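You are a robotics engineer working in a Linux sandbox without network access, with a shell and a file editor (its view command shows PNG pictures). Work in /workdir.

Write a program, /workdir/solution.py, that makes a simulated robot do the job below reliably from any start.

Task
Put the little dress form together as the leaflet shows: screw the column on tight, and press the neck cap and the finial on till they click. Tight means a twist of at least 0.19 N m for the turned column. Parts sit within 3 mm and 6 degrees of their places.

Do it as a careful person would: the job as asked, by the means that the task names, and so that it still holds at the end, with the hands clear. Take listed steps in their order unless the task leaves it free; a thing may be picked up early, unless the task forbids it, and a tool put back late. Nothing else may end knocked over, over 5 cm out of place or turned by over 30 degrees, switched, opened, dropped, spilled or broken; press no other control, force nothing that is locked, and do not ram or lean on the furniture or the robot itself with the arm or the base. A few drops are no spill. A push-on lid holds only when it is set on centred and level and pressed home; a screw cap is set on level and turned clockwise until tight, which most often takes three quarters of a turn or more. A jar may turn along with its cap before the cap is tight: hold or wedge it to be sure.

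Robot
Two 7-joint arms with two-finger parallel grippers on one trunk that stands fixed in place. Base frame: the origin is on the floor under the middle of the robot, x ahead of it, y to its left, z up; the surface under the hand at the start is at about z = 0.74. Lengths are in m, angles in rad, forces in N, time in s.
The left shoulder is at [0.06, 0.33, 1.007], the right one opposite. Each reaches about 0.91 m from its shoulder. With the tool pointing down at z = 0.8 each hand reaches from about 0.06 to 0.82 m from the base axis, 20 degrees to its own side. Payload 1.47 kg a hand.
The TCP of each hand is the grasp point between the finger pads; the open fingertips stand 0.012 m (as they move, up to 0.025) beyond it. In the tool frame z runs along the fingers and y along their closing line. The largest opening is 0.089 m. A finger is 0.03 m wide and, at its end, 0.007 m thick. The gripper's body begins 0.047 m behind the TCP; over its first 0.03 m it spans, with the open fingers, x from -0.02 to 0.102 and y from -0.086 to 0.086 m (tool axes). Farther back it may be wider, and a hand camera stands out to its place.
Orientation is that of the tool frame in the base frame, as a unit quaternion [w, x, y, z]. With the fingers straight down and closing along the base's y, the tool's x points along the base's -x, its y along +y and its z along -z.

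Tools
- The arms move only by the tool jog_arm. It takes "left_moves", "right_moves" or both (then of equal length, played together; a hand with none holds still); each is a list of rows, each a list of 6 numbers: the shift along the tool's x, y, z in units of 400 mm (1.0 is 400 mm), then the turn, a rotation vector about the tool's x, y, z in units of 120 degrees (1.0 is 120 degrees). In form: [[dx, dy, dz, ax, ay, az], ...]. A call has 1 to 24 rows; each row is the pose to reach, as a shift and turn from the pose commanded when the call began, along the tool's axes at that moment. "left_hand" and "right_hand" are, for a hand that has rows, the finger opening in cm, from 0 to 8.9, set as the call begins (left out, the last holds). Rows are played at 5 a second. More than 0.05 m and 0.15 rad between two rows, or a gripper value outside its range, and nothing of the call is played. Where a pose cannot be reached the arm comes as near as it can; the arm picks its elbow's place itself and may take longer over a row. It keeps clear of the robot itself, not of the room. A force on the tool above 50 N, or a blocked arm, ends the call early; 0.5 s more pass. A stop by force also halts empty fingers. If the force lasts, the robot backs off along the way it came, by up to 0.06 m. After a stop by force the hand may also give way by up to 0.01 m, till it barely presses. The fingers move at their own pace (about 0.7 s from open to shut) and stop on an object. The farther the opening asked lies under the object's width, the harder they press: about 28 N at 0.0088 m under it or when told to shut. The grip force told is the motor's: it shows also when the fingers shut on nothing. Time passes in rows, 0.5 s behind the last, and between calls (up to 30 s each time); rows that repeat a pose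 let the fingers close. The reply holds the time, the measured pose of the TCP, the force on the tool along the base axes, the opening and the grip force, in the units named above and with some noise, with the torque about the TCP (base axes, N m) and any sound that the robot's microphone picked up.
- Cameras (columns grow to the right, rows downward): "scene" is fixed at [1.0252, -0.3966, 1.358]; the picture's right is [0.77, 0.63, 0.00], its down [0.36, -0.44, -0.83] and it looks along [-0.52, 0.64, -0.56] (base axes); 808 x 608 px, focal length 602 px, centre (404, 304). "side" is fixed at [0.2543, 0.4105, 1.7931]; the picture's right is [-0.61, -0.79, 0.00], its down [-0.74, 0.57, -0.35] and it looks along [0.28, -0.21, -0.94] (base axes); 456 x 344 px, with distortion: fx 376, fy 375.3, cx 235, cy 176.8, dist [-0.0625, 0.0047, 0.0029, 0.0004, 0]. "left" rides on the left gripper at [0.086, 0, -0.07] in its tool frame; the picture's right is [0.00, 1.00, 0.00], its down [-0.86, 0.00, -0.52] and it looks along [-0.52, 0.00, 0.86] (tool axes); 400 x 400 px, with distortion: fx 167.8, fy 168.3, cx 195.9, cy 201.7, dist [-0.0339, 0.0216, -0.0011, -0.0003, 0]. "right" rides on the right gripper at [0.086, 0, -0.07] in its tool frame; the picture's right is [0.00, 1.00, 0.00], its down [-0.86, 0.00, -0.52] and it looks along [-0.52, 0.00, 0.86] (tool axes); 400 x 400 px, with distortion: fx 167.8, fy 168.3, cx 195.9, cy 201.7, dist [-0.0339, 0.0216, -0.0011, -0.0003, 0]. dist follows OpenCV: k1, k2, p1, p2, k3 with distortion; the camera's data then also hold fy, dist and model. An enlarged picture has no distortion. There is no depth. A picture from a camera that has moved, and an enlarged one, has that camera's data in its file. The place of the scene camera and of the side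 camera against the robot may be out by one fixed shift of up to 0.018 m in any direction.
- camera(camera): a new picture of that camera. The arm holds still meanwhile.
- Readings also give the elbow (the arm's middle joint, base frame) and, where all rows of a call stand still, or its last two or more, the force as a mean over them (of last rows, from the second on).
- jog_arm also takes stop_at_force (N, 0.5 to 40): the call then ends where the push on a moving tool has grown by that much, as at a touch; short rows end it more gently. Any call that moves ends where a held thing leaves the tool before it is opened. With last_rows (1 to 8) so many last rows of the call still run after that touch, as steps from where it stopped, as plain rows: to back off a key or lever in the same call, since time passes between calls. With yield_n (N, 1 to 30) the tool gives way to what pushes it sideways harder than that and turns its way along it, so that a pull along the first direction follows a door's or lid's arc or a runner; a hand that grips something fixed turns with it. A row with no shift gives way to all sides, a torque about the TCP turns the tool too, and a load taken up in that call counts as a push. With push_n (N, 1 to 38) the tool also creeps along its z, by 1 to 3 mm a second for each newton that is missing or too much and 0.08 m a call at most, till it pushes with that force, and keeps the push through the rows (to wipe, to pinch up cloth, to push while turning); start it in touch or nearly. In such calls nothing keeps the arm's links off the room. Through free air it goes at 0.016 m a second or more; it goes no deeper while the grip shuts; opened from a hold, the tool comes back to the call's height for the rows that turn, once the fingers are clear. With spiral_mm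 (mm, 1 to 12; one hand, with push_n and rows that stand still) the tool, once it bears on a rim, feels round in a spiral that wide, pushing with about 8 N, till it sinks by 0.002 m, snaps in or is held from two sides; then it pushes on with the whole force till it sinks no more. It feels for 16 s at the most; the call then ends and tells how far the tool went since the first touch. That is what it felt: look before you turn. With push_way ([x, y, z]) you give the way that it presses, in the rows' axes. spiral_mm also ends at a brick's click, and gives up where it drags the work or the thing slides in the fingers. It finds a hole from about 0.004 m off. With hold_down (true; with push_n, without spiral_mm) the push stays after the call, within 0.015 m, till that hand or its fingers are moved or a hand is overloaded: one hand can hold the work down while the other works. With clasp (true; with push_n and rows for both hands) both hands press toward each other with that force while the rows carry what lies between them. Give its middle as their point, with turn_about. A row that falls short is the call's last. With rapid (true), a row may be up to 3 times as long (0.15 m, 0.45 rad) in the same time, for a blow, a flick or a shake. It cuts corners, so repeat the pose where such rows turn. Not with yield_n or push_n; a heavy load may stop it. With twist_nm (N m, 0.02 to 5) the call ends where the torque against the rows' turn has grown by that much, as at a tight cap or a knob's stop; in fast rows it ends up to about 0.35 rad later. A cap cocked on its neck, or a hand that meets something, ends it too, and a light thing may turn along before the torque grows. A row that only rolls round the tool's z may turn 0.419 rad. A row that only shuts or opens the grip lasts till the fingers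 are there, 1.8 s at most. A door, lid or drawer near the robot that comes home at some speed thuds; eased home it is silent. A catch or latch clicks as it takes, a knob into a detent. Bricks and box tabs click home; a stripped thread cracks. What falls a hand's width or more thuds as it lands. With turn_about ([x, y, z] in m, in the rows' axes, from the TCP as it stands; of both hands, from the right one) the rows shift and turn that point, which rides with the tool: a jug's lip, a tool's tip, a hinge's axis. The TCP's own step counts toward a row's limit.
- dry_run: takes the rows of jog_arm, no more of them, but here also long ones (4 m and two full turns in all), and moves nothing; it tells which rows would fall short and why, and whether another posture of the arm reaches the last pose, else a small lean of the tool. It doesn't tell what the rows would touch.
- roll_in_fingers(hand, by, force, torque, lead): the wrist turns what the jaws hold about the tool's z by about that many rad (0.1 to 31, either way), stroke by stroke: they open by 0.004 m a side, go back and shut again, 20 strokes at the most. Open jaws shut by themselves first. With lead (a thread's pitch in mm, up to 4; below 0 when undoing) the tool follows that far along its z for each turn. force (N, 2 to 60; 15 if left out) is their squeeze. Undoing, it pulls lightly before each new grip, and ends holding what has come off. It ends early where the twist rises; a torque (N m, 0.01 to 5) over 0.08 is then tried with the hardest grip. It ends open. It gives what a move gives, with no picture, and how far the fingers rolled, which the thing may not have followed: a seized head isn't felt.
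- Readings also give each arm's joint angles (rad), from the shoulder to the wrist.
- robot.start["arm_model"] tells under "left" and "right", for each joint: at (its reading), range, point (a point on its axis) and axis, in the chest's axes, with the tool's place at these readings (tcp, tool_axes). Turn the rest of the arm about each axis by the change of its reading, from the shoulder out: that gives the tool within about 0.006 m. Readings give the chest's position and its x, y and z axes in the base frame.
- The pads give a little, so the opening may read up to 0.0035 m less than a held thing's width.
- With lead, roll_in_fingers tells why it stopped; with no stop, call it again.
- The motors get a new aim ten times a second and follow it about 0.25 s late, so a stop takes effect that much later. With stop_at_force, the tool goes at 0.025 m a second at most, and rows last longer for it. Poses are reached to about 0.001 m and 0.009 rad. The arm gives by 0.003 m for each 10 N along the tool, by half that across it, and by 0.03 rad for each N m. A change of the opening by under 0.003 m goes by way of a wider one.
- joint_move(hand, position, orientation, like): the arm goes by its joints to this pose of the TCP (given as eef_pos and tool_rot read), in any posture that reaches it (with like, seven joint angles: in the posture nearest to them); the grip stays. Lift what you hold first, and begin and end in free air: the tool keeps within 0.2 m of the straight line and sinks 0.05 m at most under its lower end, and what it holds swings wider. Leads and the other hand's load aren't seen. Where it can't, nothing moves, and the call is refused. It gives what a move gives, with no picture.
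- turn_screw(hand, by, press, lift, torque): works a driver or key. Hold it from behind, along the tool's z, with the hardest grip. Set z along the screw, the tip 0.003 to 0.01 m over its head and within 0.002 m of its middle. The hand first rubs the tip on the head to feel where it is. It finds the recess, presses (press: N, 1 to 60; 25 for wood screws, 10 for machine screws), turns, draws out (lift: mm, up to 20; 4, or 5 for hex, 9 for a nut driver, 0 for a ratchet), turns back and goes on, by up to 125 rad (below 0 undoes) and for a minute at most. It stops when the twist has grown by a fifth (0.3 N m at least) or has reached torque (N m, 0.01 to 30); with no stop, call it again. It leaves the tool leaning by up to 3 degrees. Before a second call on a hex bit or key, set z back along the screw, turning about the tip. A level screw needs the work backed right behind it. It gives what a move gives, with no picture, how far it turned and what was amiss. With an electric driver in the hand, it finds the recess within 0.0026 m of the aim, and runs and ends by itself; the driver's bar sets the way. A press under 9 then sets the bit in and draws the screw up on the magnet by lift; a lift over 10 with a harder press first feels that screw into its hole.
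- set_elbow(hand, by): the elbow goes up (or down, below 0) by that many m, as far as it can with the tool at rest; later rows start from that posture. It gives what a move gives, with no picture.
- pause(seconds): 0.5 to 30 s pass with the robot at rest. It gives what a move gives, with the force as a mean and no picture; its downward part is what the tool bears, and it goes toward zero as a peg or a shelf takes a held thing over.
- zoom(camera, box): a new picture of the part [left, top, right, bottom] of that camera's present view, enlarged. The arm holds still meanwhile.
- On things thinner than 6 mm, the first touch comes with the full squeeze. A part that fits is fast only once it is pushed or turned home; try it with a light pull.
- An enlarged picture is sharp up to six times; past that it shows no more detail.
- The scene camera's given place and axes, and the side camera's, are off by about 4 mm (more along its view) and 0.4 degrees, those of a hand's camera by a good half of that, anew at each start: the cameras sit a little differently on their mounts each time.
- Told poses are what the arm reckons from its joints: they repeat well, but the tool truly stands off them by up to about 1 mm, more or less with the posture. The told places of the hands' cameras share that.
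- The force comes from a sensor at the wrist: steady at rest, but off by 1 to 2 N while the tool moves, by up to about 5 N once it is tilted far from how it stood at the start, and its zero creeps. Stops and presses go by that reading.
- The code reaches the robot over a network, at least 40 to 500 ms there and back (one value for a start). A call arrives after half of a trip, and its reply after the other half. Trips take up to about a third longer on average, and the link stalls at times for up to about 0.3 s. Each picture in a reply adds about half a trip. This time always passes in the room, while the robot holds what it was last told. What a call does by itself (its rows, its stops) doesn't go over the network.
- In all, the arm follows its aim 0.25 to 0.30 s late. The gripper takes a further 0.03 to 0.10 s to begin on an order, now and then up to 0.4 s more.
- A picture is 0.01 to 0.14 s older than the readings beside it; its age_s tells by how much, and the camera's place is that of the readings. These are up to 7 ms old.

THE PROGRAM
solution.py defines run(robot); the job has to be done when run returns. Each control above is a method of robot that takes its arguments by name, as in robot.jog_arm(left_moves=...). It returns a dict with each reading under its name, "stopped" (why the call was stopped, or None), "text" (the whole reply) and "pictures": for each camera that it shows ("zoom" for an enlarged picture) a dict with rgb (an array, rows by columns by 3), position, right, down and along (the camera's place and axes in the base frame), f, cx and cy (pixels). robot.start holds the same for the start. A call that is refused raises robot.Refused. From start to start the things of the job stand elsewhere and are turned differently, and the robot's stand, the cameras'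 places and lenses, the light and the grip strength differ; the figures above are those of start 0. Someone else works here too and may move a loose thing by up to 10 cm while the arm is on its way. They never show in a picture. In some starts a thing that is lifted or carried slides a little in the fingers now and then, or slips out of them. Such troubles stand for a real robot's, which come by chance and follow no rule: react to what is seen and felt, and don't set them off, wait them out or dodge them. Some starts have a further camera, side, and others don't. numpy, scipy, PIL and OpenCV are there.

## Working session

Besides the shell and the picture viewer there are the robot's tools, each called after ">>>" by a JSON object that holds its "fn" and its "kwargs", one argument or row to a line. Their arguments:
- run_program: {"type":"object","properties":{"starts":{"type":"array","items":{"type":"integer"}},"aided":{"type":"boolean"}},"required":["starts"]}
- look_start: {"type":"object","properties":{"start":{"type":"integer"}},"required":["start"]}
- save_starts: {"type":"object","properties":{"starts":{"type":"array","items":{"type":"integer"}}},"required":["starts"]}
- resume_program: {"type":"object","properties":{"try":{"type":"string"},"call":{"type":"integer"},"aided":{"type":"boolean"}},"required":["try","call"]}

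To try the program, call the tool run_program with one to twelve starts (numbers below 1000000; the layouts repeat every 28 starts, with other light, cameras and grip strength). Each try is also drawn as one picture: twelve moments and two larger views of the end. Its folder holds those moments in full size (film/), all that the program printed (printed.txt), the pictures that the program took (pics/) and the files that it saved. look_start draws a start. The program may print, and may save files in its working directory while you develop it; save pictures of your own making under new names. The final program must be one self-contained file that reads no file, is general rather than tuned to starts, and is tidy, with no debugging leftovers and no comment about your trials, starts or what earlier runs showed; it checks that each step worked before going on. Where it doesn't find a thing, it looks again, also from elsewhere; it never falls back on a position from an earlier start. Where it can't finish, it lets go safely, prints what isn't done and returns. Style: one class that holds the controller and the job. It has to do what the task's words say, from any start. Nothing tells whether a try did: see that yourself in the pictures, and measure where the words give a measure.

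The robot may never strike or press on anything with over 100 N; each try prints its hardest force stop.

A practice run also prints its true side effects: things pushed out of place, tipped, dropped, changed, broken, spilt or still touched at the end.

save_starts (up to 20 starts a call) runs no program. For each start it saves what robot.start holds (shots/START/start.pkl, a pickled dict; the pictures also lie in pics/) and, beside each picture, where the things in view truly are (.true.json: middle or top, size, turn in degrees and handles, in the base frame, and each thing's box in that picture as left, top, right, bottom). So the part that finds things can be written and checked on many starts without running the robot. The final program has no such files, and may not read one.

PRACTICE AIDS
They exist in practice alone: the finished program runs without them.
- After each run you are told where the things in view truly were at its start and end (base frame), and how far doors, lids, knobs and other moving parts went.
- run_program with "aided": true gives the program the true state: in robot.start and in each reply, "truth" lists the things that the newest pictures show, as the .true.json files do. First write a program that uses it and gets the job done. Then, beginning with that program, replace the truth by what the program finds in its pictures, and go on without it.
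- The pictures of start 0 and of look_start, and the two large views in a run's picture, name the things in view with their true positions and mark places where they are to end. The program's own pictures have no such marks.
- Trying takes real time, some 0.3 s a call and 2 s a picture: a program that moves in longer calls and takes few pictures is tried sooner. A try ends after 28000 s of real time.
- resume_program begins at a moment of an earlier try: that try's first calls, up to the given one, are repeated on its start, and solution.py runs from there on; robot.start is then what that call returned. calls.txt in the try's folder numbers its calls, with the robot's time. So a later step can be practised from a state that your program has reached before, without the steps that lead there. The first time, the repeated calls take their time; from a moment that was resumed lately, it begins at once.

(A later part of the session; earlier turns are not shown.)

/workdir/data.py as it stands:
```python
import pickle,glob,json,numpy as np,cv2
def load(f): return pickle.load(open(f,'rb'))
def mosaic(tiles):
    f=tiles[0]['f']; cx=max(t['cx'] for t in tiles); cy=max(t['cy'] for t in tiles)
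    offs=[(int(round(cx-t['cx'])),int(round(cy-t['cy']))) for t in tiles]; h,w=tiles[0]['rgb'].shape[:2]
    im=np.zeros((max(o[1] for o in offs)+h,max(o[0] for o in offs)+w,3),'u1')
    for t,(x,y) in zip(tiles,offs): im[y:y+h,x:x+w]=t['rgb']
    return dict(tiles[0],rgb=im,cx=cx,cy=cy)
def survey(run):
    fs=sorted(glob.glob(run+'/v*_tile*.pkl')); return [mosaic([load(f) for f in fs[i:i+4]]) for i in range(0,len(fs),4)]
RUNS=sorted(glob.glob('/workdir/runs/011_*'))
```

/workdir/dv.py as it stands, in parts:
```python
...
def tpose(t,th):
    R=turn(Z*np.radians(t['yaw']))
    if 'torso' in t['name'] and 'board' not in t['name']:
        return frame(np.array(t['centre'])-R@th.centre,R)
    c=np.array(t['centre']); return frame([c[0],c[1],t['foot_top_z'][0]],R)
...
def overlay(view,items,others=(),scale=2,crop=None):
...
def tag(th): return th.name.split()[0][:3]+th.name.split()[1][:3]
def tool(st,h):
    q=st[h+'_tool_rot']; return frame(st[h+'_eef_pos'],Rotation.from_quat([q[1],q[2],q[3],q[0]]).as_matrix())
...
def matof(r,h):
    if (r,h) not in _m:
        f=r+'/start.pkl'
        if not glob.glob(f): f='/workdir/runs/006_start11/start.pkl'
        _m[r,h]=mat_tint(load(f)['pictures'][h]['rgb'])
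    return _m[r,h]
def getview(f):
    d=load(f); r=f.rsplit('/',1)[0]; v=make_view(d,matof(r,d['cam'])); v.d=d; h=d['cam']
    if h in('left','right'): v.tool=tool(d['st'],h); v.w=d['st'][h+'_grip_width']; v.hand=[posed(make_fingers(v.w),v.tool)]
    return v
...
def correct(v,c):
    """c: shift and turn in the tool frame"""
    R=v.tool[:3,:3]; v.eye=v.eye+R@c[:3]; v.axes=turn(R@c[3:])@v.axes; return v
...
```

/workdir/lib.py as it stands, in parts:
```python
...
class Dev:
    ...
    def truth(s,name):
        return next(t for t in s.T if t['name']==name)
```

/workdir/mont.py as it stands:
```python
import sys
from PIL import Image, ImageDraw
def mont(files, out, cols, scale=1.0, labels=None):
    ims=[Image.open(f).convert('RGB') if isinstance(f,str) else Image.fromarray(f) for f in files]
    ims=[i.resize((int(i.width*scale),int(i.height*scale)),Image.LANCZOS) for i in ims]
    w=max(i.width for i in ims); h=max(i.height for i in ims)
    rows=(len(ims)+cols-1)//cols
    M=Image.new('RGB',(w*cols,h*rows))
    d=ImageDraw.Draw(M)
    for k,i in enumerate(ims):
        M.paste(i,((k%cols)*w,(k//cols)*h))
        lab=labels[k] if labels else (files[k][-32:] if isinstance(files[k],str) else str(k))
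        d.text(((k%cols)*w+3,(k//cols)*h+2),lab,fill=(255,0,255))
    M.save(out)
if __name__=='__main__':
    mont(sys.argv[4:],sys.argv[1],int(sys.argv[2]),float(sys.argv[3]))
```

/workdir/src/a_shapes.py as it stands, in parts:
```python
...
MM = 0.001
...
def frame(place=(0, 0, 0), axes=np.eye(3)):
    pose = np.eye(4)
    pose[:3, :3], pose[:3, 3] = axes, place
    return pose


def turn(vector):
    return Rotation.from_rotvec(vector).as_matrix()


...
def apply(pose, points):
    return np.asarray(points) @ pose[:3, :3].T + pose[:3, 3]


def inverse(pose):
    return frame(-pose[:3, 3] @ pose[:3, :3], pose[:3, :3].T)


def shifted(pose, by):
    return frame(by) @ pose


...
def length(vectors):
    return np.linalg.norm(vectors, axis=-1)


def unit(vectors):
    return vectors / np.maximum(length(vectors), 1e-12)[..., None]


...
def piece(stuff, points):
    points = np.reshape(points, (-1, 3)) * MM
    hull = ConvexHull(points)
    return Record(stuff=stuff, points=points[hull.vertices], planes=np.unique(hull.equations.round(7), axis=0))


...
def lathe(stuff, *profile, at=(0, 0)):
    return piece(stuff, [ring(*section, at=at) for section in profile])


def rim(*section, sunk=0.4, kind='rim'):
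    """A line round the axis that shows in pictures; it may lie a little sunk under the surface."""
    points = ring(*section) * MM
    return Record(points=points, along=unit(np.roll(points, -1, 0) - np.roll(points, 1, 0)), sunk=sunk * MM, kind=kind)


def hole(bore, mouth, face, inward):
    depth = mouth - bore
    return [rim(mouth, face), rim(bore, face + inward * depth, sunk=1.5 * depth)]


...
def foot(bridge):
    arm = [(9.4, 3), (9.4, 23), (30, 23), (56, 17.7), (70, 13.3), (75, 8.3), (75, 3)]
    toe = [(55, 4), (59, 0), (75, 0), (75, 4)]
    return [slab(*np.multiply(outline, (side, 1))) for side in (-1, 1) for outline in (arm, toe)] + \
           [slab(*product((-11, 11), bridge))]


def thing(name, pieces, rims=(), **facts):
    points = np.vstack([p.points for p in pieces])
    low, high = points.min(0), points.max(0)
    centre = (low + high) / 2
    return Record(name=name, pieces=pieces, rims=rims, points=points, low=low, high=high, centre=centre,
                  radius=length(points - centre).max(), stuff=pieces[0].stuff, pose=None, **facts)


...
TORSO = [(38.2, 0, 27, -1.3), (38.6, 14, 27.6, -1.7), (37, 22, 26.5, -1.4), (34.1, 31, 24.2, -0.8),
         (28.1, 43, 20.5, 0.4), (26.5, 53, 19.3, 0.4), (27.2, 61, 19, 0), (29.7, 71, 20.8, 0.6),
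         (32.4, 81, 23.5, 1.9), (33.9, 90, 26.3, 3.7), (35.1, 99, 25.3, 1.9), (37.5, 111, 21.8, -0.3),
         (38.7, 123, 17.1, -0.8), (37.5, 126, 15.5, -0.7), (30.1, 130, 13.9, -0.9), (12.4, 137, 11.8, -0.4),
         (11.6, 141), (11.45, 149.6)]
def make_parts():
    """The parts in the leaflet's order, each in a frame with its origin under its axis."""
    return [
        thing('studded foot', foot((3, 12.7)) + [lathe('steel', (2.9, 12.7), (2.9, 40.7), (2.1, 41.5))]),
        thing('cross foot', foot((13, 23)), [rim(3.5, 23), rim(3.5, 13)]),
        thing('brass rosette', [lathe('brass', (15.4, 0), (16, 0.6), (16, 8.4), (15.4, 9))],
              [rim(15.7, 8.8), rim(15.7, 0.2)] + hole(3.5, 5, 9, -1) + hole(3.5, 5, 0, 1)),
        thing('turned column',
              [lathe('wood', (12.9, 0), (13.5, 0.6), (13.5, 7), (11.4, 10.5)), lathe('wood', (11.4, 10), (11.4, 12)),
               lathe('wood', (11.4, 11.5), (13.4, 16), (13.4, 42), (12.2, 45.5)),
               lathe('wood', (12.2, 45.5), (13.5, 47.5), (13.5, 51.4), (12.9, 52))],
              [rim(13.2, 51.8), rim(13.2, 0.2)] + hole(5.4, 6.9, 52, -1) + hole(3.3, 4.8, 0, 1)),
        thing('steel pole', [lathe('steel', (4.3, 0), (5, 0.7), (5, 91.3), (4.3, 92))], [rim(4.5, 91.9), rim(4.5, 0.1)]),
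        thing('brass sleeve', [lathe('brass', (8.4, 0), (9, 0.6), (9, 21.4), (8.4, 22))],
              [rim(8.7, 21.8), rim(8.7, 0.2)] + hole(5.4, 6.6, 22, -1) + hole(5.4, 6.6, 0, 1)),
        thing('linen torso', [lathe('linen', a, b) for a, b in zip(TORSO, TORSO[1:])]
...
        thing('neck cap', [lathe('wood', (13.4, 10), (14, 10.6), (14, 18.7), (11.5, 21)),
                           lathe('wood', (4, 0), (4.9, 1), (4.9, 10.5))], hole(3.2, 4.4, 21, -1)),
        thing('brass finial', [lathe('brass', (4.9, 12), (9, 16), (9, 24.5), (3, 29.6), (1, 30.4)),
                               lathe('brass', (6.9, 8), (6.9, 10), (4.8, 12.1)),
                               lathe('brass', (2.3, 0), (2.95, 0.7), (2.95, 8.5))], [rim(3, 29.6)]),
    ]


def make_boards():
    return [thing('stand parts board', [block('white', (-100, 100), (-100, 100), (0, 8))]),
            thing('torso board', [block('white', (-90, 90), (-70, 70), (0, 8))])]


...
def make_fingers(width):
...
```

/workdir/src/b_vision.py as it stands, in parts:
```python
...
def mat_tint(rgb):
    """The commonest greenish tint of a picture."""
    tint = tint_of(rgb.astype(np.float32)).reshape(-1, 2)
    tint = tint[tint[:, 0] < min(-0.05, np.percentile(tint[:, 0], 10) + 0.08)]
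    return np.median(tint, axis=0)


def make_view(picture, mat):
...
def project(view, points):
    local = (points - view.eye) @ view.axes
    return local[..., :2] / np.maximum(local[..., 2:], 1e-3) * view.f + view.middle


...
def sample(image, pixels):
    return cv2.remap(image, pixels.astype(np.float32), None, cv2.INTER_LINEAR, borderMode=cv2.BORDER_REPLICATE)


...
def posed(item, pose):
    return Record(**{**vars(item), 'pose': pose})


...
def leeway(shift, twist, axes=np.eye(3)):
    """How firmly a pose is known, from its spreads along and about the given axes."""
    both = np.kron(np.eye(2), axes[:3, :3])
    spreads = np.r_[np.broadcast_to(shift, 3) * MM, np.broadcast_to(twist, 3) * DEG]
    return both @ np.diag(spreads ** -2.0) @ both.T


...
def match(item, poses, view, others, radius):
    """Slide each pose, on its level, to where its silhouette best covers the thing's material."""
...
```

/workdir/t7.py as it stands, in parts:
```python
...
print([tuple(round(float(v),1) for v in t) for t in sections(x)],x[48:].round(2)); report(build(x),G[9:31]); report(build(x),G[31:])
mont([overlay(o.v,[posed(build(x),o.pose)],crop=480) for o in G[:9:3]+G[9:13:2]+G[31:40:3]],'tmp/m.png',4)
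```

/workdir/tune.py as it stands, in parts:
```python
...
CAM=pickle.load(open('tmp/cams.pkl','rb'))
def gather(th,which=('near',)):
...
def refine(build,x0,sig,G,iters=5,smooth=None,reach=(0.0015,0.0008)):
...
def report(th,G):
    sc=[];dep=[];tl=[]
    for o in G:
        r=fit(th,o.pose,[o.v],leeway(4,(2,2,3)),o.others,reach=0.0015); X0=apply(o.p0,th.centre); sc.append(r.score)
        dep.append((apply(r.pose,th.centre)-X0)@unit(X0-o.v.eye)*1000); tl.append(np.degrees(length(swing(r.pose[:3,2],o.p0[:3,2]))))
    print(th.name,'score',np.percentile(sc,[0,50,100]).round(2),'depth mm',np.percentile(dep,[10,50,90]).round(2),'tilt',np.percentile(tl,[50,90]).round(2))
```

View /workdir/tmp/a.png

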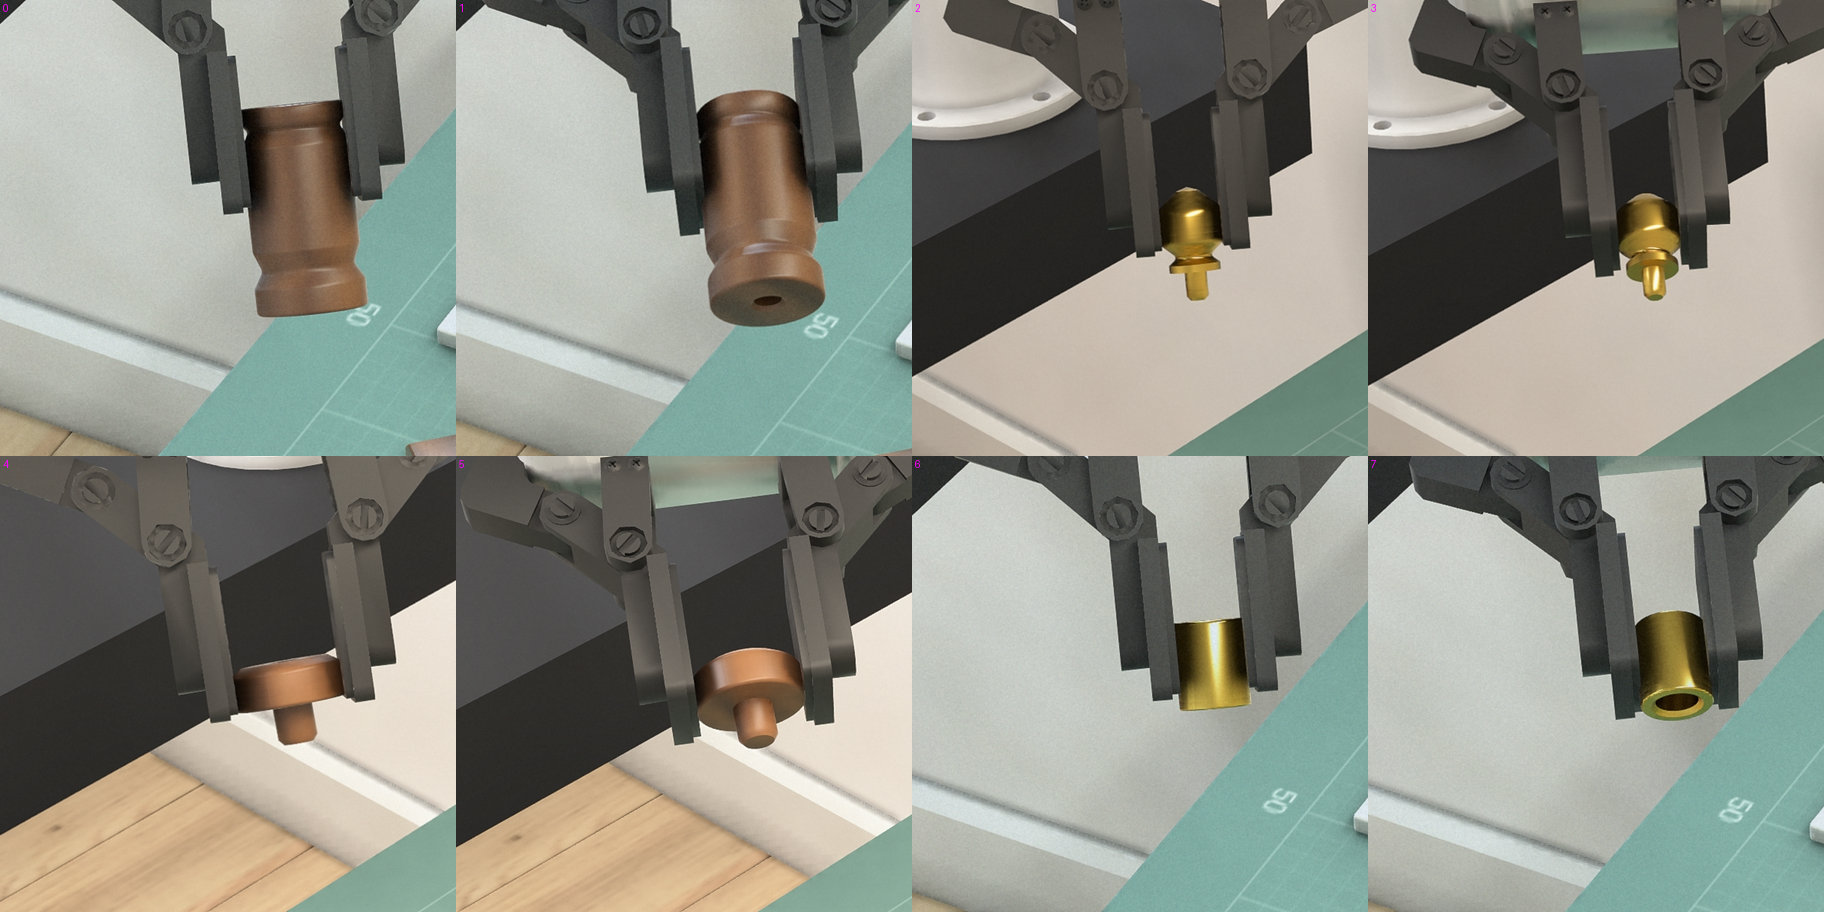

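```bash
cd /workdir && cat > t9.py <<'E'
from tune import *
P={p.name:p for p in make_parts()}
def sides(th,w):
    G=[]
    for f in sorted(glob.glob(f'runs/010_*/v*{tag(th)}_side*')):
        v=getview(f); st=v.d['st']; c=np.array([t['centre'] for t in st['truth'] if t['name']==th.name][0])
        T=min((tool(st,h) for h in('left','right')),key=lambda T:length(T[:3,3]-c)); R=T[:3,:3]@turn(X*np.pi); p0=frame(c-R@th.centre,R); fg=make_fingers(w)
        m=match(fg,[T],v,(),0.025)[0]; c0=apply(T,fg.centre); d=v.eye+unit(apply(m.pose,fg.centre)-v.eye)*length(c0-v.eye)-c0
        r=fit(fg,shifted(T,d),[v],leeway(6,0.3),reach=0.003); d=(r.pose-T)[:3,3]; v.hand=[posed(fg,r.pose)]
        q=fit(th,shifted(p0,d),[v],leeway(1,1),reach=0.002); print(f[-22:],round(m.overlap,2),round(r.score,2),(d*1000).round(1),round(q.score,2))
        if q.score>0.3: G+= [Record(v=v,pose=q.pose,p0=q.pose,firm=leeway(2,1),f=f,others=()) for _ in range(2)]
    return G
B={}
B['turned column']=(0.0265,lambda x:thing('turned column',[lathe('wood',(x[0]-.6,0),(x[0],.6),(x[0],x[1]),(x[2],x[3])),lathe('wood',(x[2],x[3]-.5),(x[2],x[3]+1.5)),
   lathe('wood',(x[2],x[3]+1),(x[4],x[5]),(x[4],x[6]),(x[7],x[8])),lathe('wood',(x[7],x[8]),(x[9],x[8]+2),(x[9],51.4),(x[9]-.6,52))],
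   [rim(x[10],51.8),rim(x[0]-.3,.2),rim(3.3,0)]+hole(x[11],x[12],52,-1)),[13.5,7,11.4,10.5,13.1,16,42,12,45.5,12.8,12.6,5.4,6.7],[.3,1,.5,1,.3,1,1,.5,1,.5,.5,.2,.2])
B['brass finial']=(0.018,lambda x:thing('brass finial',[lathe('brass',(x[0],12),(x[1],x[2]),(x[1],x[3]),(x[4],x[5]),(1,x[6])),lathe('brass',(x[7],8),(x[7],10),(x[0]-.1,12.1)),
   lathe('brass',(2.3,0),(x[8],.7),(x[8],8.5))],[rim(x[4],x[5])]),[4.9,8.9,16,24.5,3,29.6,30.4,6.9,2.95],[.5,.2,1,1,.5,.5,.3,.3,.2])
B['neck cap']=(0.028,lambda x:thing('neck cap',[lathe('wood',(x[0]-.6,x[1]),(x[0],x[1]+.6),(x[0],x[2]),(x[3],21)),lathe('wood',(x[4]-.9,0),(x[4],1),(x[4],x[1]+.5))],hole(x[5],x[6],21,-1)),[14,10,18.7,11.5,4.9,3.2,4.3],[.2,.3,.7,.7,.2,.2,.2])
B['brass sleeve']=(0.018,lambda x:thing('brass sleeve',[lathe('brass',(x[0]-.5,0),(x[0],.5),(x[0],21.5),(x[0]-.5,22))],[rim(x[1],21.8),rim(x[1],.2)]+hole(x[2],x[3],22,-1)+hole(x[2],x[3],0,1)),[9,8.8,5.4,6.5],[.2]*4)
B['brass rosette']=(0.032,lambda x:thing('brass rosette',[lathe('brass',(x[0]-.5,0),(x[0],.5),(x[0],8.5),(x[0]-.5,9))],[rim(x[1],8.8),rim(x[1],.2)]+hole(x[2],x[3],9,-1)+hole(x[2],x[3],0,1)),[16,15.8,3.5,4.8],[.2]*4)
ims=[]
for n,(w,build,x0,sig) in B.items():
    th=build(np.array(x0,float)); S=sides(th,w); G=gather(th); x,s=refine(build,x0,sig,G+S,5,reach=(0.0008,0.0005)); print(n,x.round(2),s.round(2)); th=build(x); report(th,G)
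    ims+=[overlay(o.v,[posed(th,o.pose)],crop=330) for o in S[:1]+G[:2]]
mont(ims,'tmp/m.png',5)
E
time python t9.py | grep -v "^[0-3] rms"
```

```text
/v053_turcol_side0.pkl 0.72 0.53 [  4.1  27.4 -12.1] 0.49
/v057_turcol_side2.pkl 0.73 0.35 [ 4.  27.4 -2.5] 0.23
4 rms,w [0.145 0.738] step 0.35
turned column [13.77  7.69 11.68 10.07 13.42 15.94 42.07 11.63 46.18 13.01 12.93  5.21
  6.49] [0.03 0.53 0.1  0.56 0.03 0.96 0.44 0.18 0.3  0.02 0.02 0.02 0.02]
turned column score [0.67 0.7  0.94] depth mm [-0.47  0.54  1.71] tilt [1.05 2.09]
/v053_brafin_side0.pkl 0.65 0.11 [10.  26.2 19.2] 0.01
/v057_brafin_side2.pkl 0.62 0.08 [ -9.7 -22.7 -14.1] 0.0
4 rms,w [0.156 0.807] step 0.03
brass finial [ 4.9   8.68 15.86 24.77  2.93 30.14 30.4   6.9   2.83] [0.5  0.03 0.28 0.2  0.03 0.19 0.3  0.07 0.15]
brass finial score [0.66 0.81 0.88] depth mm [-1.85  0.09  2.38] tilt [0.33 0.73]
/v082_neccap_side0.pkl 0.63 0.09 [-11.5  -6.1   9.6] 0.0
/v087_neccap_side2.pkl 0.62 0.08 [-8.5 -8.3  1.4] 0.01
4 rms,w [0.121 0.835] step 0.02
neck cap [13.91  9.84 18.73 11.5   4.9   3.19  4.16] [0.02 0.11 0.09 0.7  0.2  0.02 0.02]
neck cap score [0.77 0.82 0.97] depth mm [-1.28 -0.02  1.78] tilt [0.33 0.67]
/v081_brasle_side0.pkl 0.74 0.55 [  4.7  26.1 -11.1] 0.85
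/v085_brasle_side2.pkl 0.72 0.49 [  4.9  25.7 -10.2] 0.86
4 rms,w [0.153 0.844] step 0.0
brass sleeve [8.9  8.88 5.38 6.47] [0.02 0.02 0.02 0.02]
brass sleeve score [0.65 0.85 0.91] depth mm [-1.96  0.39  1.35] tilt [0.29 0.54]
/v111_braros_side0.pkl 0.37 0.2 [-1.   3.8  1.7] 0.0
/v115_braros_side2.pkl 0.4 0.06 [-0.3 13.5 16.8] 0.0
4 rms,w [0.135 0.836] step 0.02
brass rosette [15.89 15.86  3.55  4.75] [0.02 0.02 0.02 0.02]
brass rosette score [0.74 0.84 0.9 ] depth mm [-1.78  0.39  1.52] tilt [0.6  1.56]
real	0m17.115s
user	0m16.554s
sys	0m0.500s
```

View /workdir/tmp/m.png

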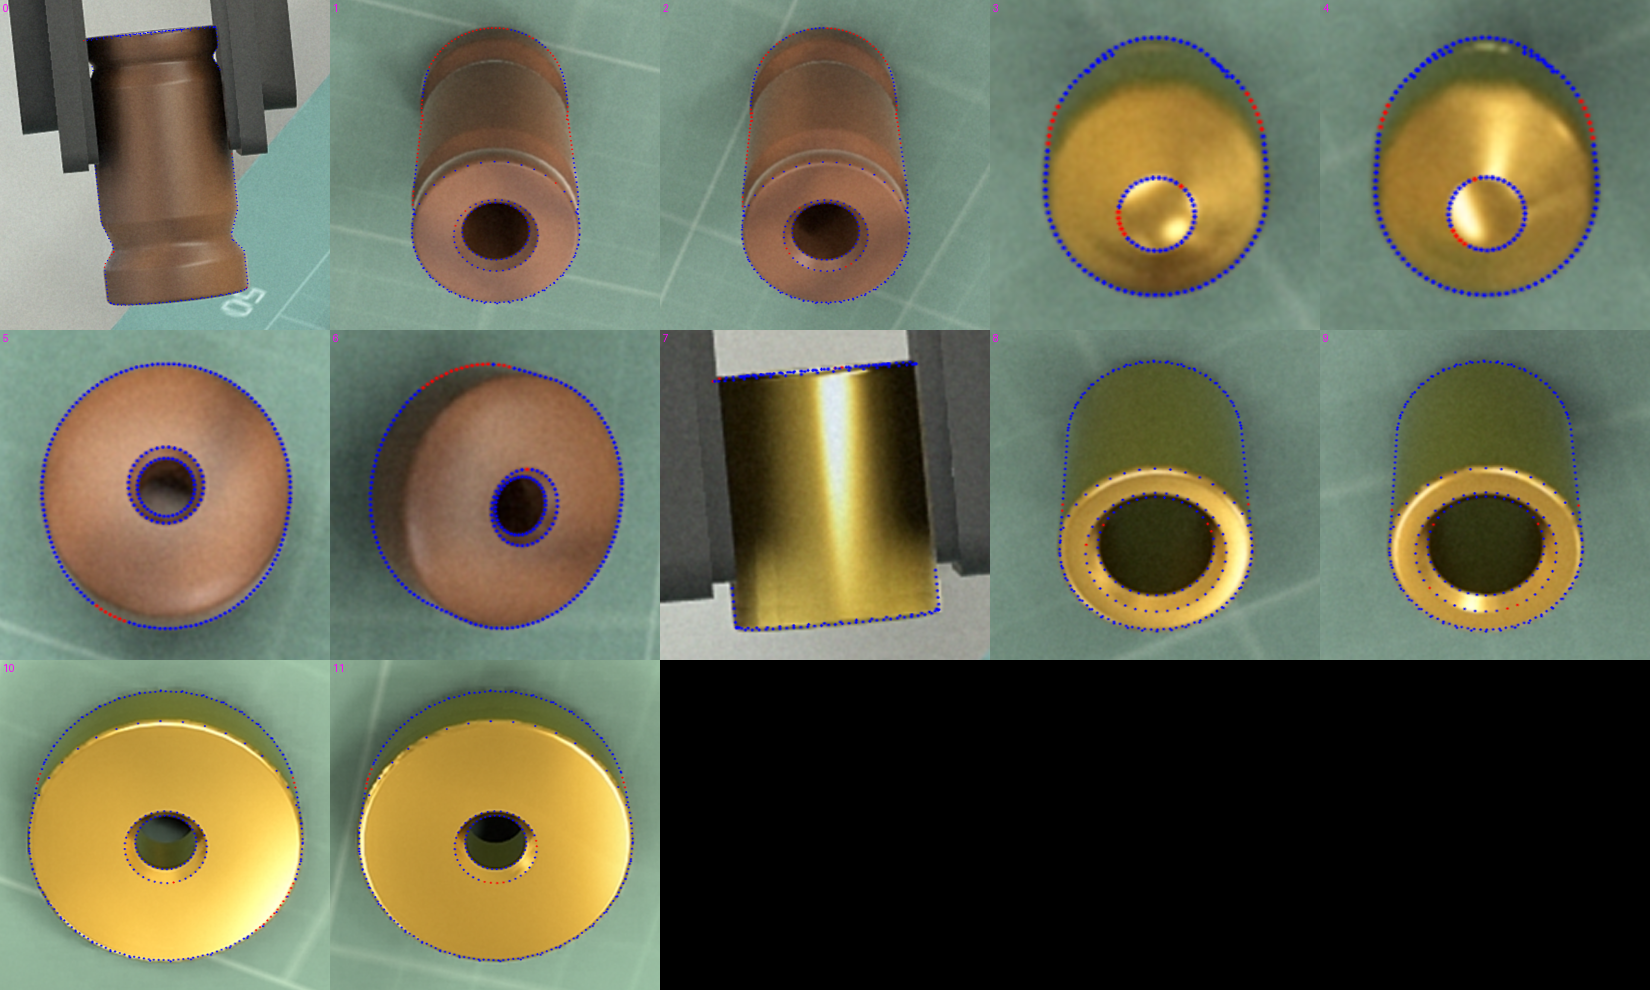

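```bash
cd /workdir && python - <<'E'
s=open('src/a_shapes.py').read()
a=s.index("        thing('cross foot'"); b=s.index("def make_boards")
s=s[:a]+'''        thing('cross foot', foot((13, 23)), [rim(3.7, 23), rim(3.7, 13)]),
        thing('brass rosette', [lathe('brass', (15.4, 0), (15.9, 0.5), (15.9, 8.5), (15.4, 9))],
              [rim(15.85, 8.8), rim(15.85, 0.2)] + hole(3.55, 4.75, 9, -1) + hole(3.55, 4.75, 0, 1)),
        thing('turned column',
              [lathe('wood', (12.9, 0), (13.5, 0.6), (13.5, 7.5), (11.5, 10)), lathe('wood', (11.5, 9.5), (11.5, 12)),
               lathe('wood', (11.5, 11.5), (13.2, 16), (13.2, 42), (11.5, 46)),
               lathe('wood', (11.5, 46), (12.95, 48), (12.95, 51.4), (12.4, 52))],
              [rim(12.9, 51.8), rim(13.2, 0.2), rim(3.3, 0)] + hole(5.2, 6.5, 52, -1)),
        thing('steel pole', [lathe('steel', (4.1, 0), (4.95, 0.85), (4.95, 91.15), (4.1, 92))], [rim(4.1, 92), rim(4.1, 0)]),
        thing('brass sleeve', [lathe('brass', (8.4, 0), (8.9, 0.5), (8.9, 21.5), (8.4, 22))],
              [rim(8.85, 21.8), rim(8.85, 0.2)] + hole(5.4, 6.5, 22, -1) + hole(5.4, 6.5, 0, 1)),
        thing('linen torso', [lathe('linen', a, b) for a, b in zip(TORSO, TORSO[1:])]
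              + [lathe('wood', (11.45, 149.6), (11.45, 150))],
              hole(5.25, 6.2, 150, -1) + [rim(*TORSO[k], sunk=1.5, kind='band') for k in (1, 5, 9)]),
        thing('neck cap', [lathe('wood', (13.3, 9.9), (13.9, 10.5), (13.9, 18.7), (11.5, 21)),
                           lathe('wood', (4, 0), (4.9, 1), (4.9, 10.5))], hole(3.2, 4.15, 21, -1)),
        thing('brass finial', [lathe('brass', (4.9, 12), (8.7, 15.9), (8.7, 24.8), (2.9, 30.1), (1, 30.5)),
                               lathe('brass', (6.9, 8), (6.9, 10), (4.8, 12.1)),
                               lathe('brass', (2.3, 0), (2.9, 0.7), (2.9, 8.5))], [rim(2.9, 30.1)]),
    ]


'''+s[b:]
open('src/a_shapes.py','w').write(s)
E
cat > t10.py <<'E'
from tune import *
B=make_boards(); ims=[]
def plan(v,pose,z,half,mm=0.5):
    g=np.mgrid[-half:half:mm,-half:half:mm].transpose(1,2,0)[::-1,:,::-1]*MM
    pts=apply(pose,np.dstack([g,np.full(g.shape[:2],z*MM)])); im=sample(v.rgb,project(v,pts)).copy()
    for k in range(-100,101,20):
        u=int((k+half)/mm); cv2.line(im,(u,0),(u,len(im)),(255,0,255) if k==0 else (90,90,255),1); cv2.line(im,(0,u),(len(im),u),(255,0,255) if k==0 else (90,90,255),1)
    return im
for r in RUNS[:1]+RUNS[-1:]:
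    T=json.load(open(r+'/truth.json')); M=survey(r)
    for b,k,z in ((B[0],0,30),(B[0],0,8),(B[1],2,20),(B[1],2,8)):
        m=M[k]; h=m['cam']; v=make_view(m,matof(r,h)); v.tool=tool(m['st'],h); correct(v,CAM[r,h]); p0=tpose(T[b.name],b)
        res=fit(b,p0,[v],leeway((3,3,.5),(.05,.05,2))); print(b.name,round(res.score,2),((res.pose-p0)[:3,3]*1000).round(1))
        ims.append(plan(v,res.pose,z,110))
mont(ims,'tmp/a.png',4)
for r in RUNS:
    T=json.load(open(r+'/truth.json')); print(apply(inverse(tpose(T[B[0].name],B[0])),T['steel pole']['centre']).round(4),T['leaflet']['centre'],T['leaflet']['yaw'],T['leaflet']['size'],T.get('yellow t-shirt',{}).get('centre'),[n for n in T if n not in [p.name for p in make_parts()+B]])
E
python t10.py
```

```text
stand parts board 0.86 [ 0.2  0.5 -1.1]
stand parts board 0.86 [ 0.2  0.5 -1.1]
torso board 0.84 [-0.1  0.2 -0.9]
torso board 0.84 [-0.1  0.2 -0.9]
stand parts board 0.8 [ 0.4  0.  -0.6]
stand parts board 0.8 [ 0.4  0.  -0.6]
torso board 0.93 [-0.7  0.4 -0.7]
torso board 0.93 [-0.7  0.4 -0.7]
[-0.0662  0.0627  0.054 ] [0.826, 0.338, 0.873] -78.0 [0.42, 0.193, 0.265] [0.983, -0.076, 0.774] ['leaflet', 'yellow t-shirt']
[-0.0655  0.062   0.054 ] [0.921, 0.193, 0.873] -102.0 [0.42, 0.193, 0.265] [1.033, -0.225, 0.774] ['leaflet', 'yellow t-shirt']
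[-0.0671  0.0612  0.054 ] [0.916, 0.23, 0.873] -81.0 [0.42, 0.193, 0.265] [1.033, -0.225, 0.774] ['leaflet', 'yellow t-shirt']
[-0.0669  0.0624  0.054 ] [0.871, 0.37, 0.873] -104.0 [0.42, 0.193, 0.265] [0.983, -0.076, 0.774] ['leaflet', 'yellow t-shirt']
[-0.0661  0.0619  0.054 ] [0.876, 0.196, 0.873] -80.0 [0.42, 0.193, 0.265] [1.033, -0.225, 0.774] ['leaflet', 'yellow t-shirt']
[-0.0659  0.0613  0.054 ] [0.921, 0.371, 0.873] -98.0 [0.42, 0.193, 0.265] [1.033, -0.076, 0.774] ['pink box inner wall', 'yellow t-shirt', 'leaflet', 'blue cotton reel', 'red cotton reel']
[-0.066  0.062  0.054] [0.868, 0.242, 0.873] -87.0 [0.42, 0.193, 0.265] [0.983, -0.175, 0.774] ['leaflet', 'yellow t-shirt']
[-0.0669  0.0623  0.054 ] [0.904, 0.358, 0.873] -74.0 [0.42, 0.193, 0.265] [1.033, -0.075, 0.774] ['leaflet', 'yellow t-shirt']
[-0.0649  0.0623  0.054 ] [0.949, 0.301, 0.873] -82.0 [0.42, 0.193, 0.265] [1.083, -0.125, 0.774] ['leaflet', 'yellow t-shirt']
[-0.066  0.063  0.054] [0.92, 0.403, 0.873] -107.0 [0.42, 0.193, 0.265] [1.033, -0.026, 0.774] ['leaflet', 'yellow t-shirt']
[-0.066  0.062  0.054] [0.912, 0.345, 0.873] -96.0 [0.42, 0.193, 0.265] [1.033, -0.075, 0.774] ['leaflet', 'yellow t-shirt']
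[-0.066  0.062  0.054] [0.945, 0.222, 0.873] -84.0 [0.42, 0.193, 0.265] [1.083, -0.175, 0.774] ['leaflet', 'yellow t-shirt']
```

View /workdir/tmp/a.png

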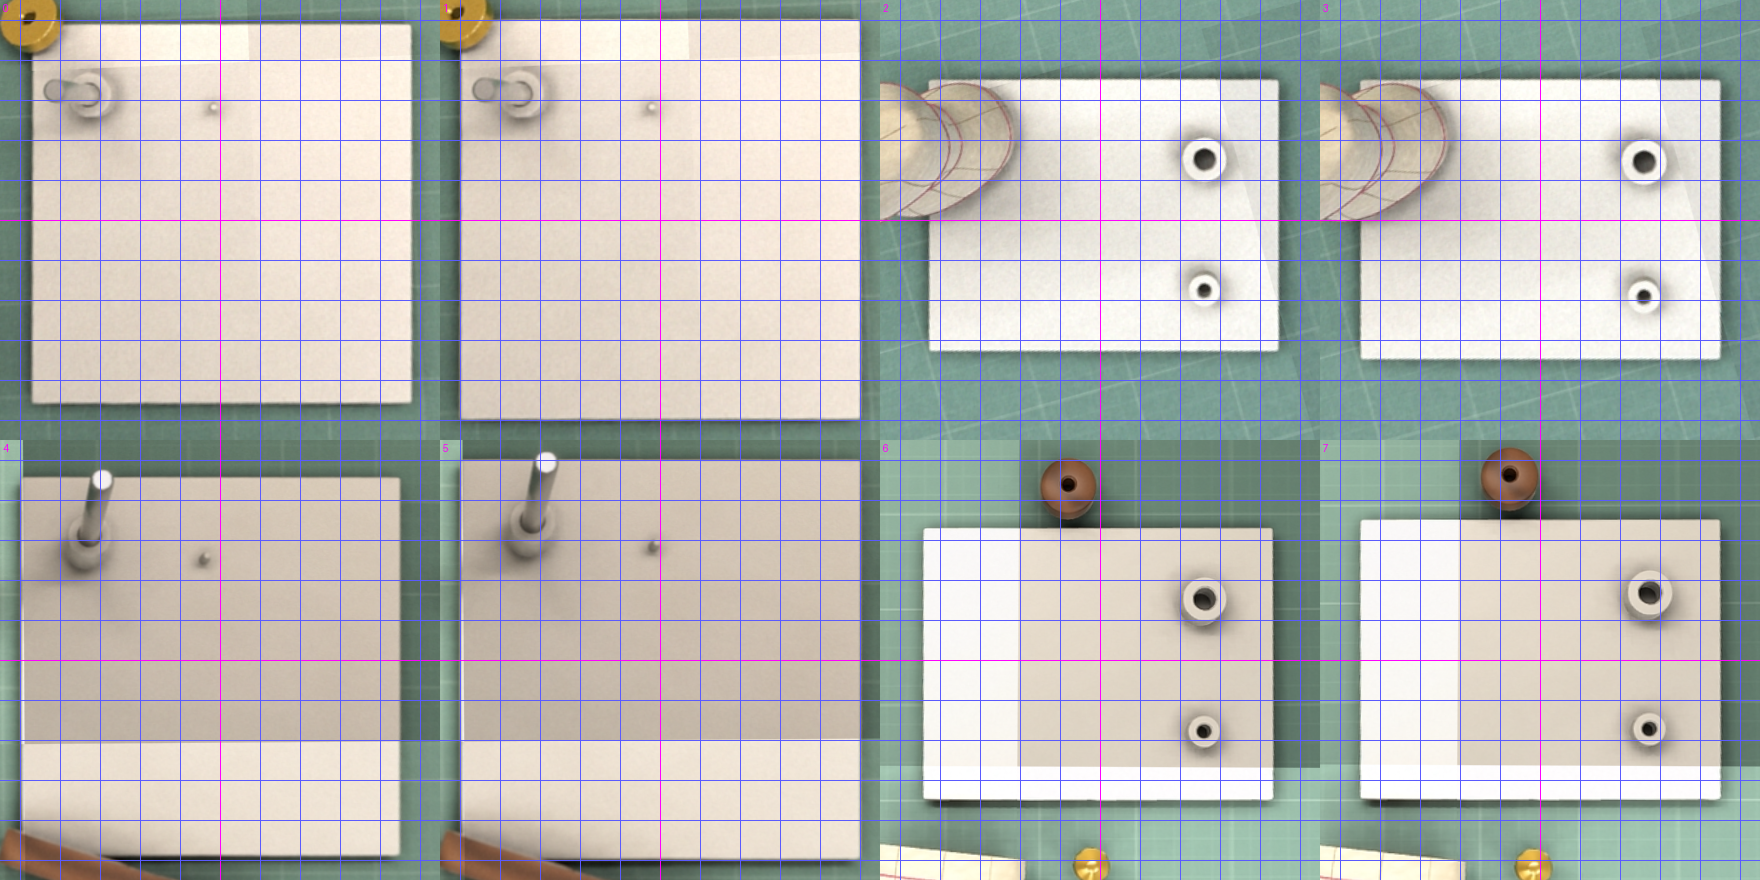

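```bash
cd /workdir && cat > t11.py <<'E'
from dv import *
names={p.name for p in make_parts()+make_boards()}|{'leaflet'}
S={}
for f in glob.glob('shots/*/pics/*.true.json')+glob.glob('runs/*/truth.json'):
    d=json.load(open(f)); L=d['things'] if 'things' in d else d.values()
    for t in L:
        if t['name'] not in names: S.setdefault(t['name'],set()).add(tuple(t.get('centre',t.get('top',[0]))))
for k,v in S.items(): print(k,len(v),np.min(list(v),0),np.max(list(v),0))
CAM=pickle.load(open('tmp/cams.pkl','rb')); ims=[]
def lf(x):
    return thing('leaflet',[piece('white',[(a,y,z) for a in(-210,210) for y,z in((-96,0),(-96,5),(x[0],265),(x[0]+5,262),(-88,0))]),piece('white',[(a,y,z) for a in(-x[1],x[1]) for y,z in((-90,0),(96,0),(96,2),(-90,2))])])
for r in RUNS[:3]:
    t=json.load(open(r+'/truth.json'))['leaflet']; th=lf([55,200]); p0=tpose(t,th)
    for f in (sorted(glob.glob(r+'/v*wide1*'))[0],None):
        d=load(f) if f else load(r+'/start.pkl')['pictures']['scene']
        v=make_view(d,mat_tint(d['rgb'])); im=cv2.resize(v.rgb,None,fx=1.5 if f else 1,fy=1.5 if f else 1); k=1.5 if f else 1
        for p in th.pieces: cv2.polylines(im,[cv2.convexHull((project(v,apply(p0,p.points))*k).astype('i4'))],True,(255,0,0),1)
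        ims.append(im[:600,-600:])
mont(ims,'tmp/a.png',3)
E
python t11.py
```

```text
yellow t-shirt 8 [ 0.983 -0.225  0.774] [ 1.083 -0.026  0.774]
pink box inner wall 1 [0.654 0.055 0.551] [0.654 0.055 0.551]
blue cotton reel 1 [0.704 0.055 0.403] [0.704 0.055 0.403]
red cotton reel 1 [ 0.708 -0.017  0.403] [ 0.708 -0.017  0.403]
```

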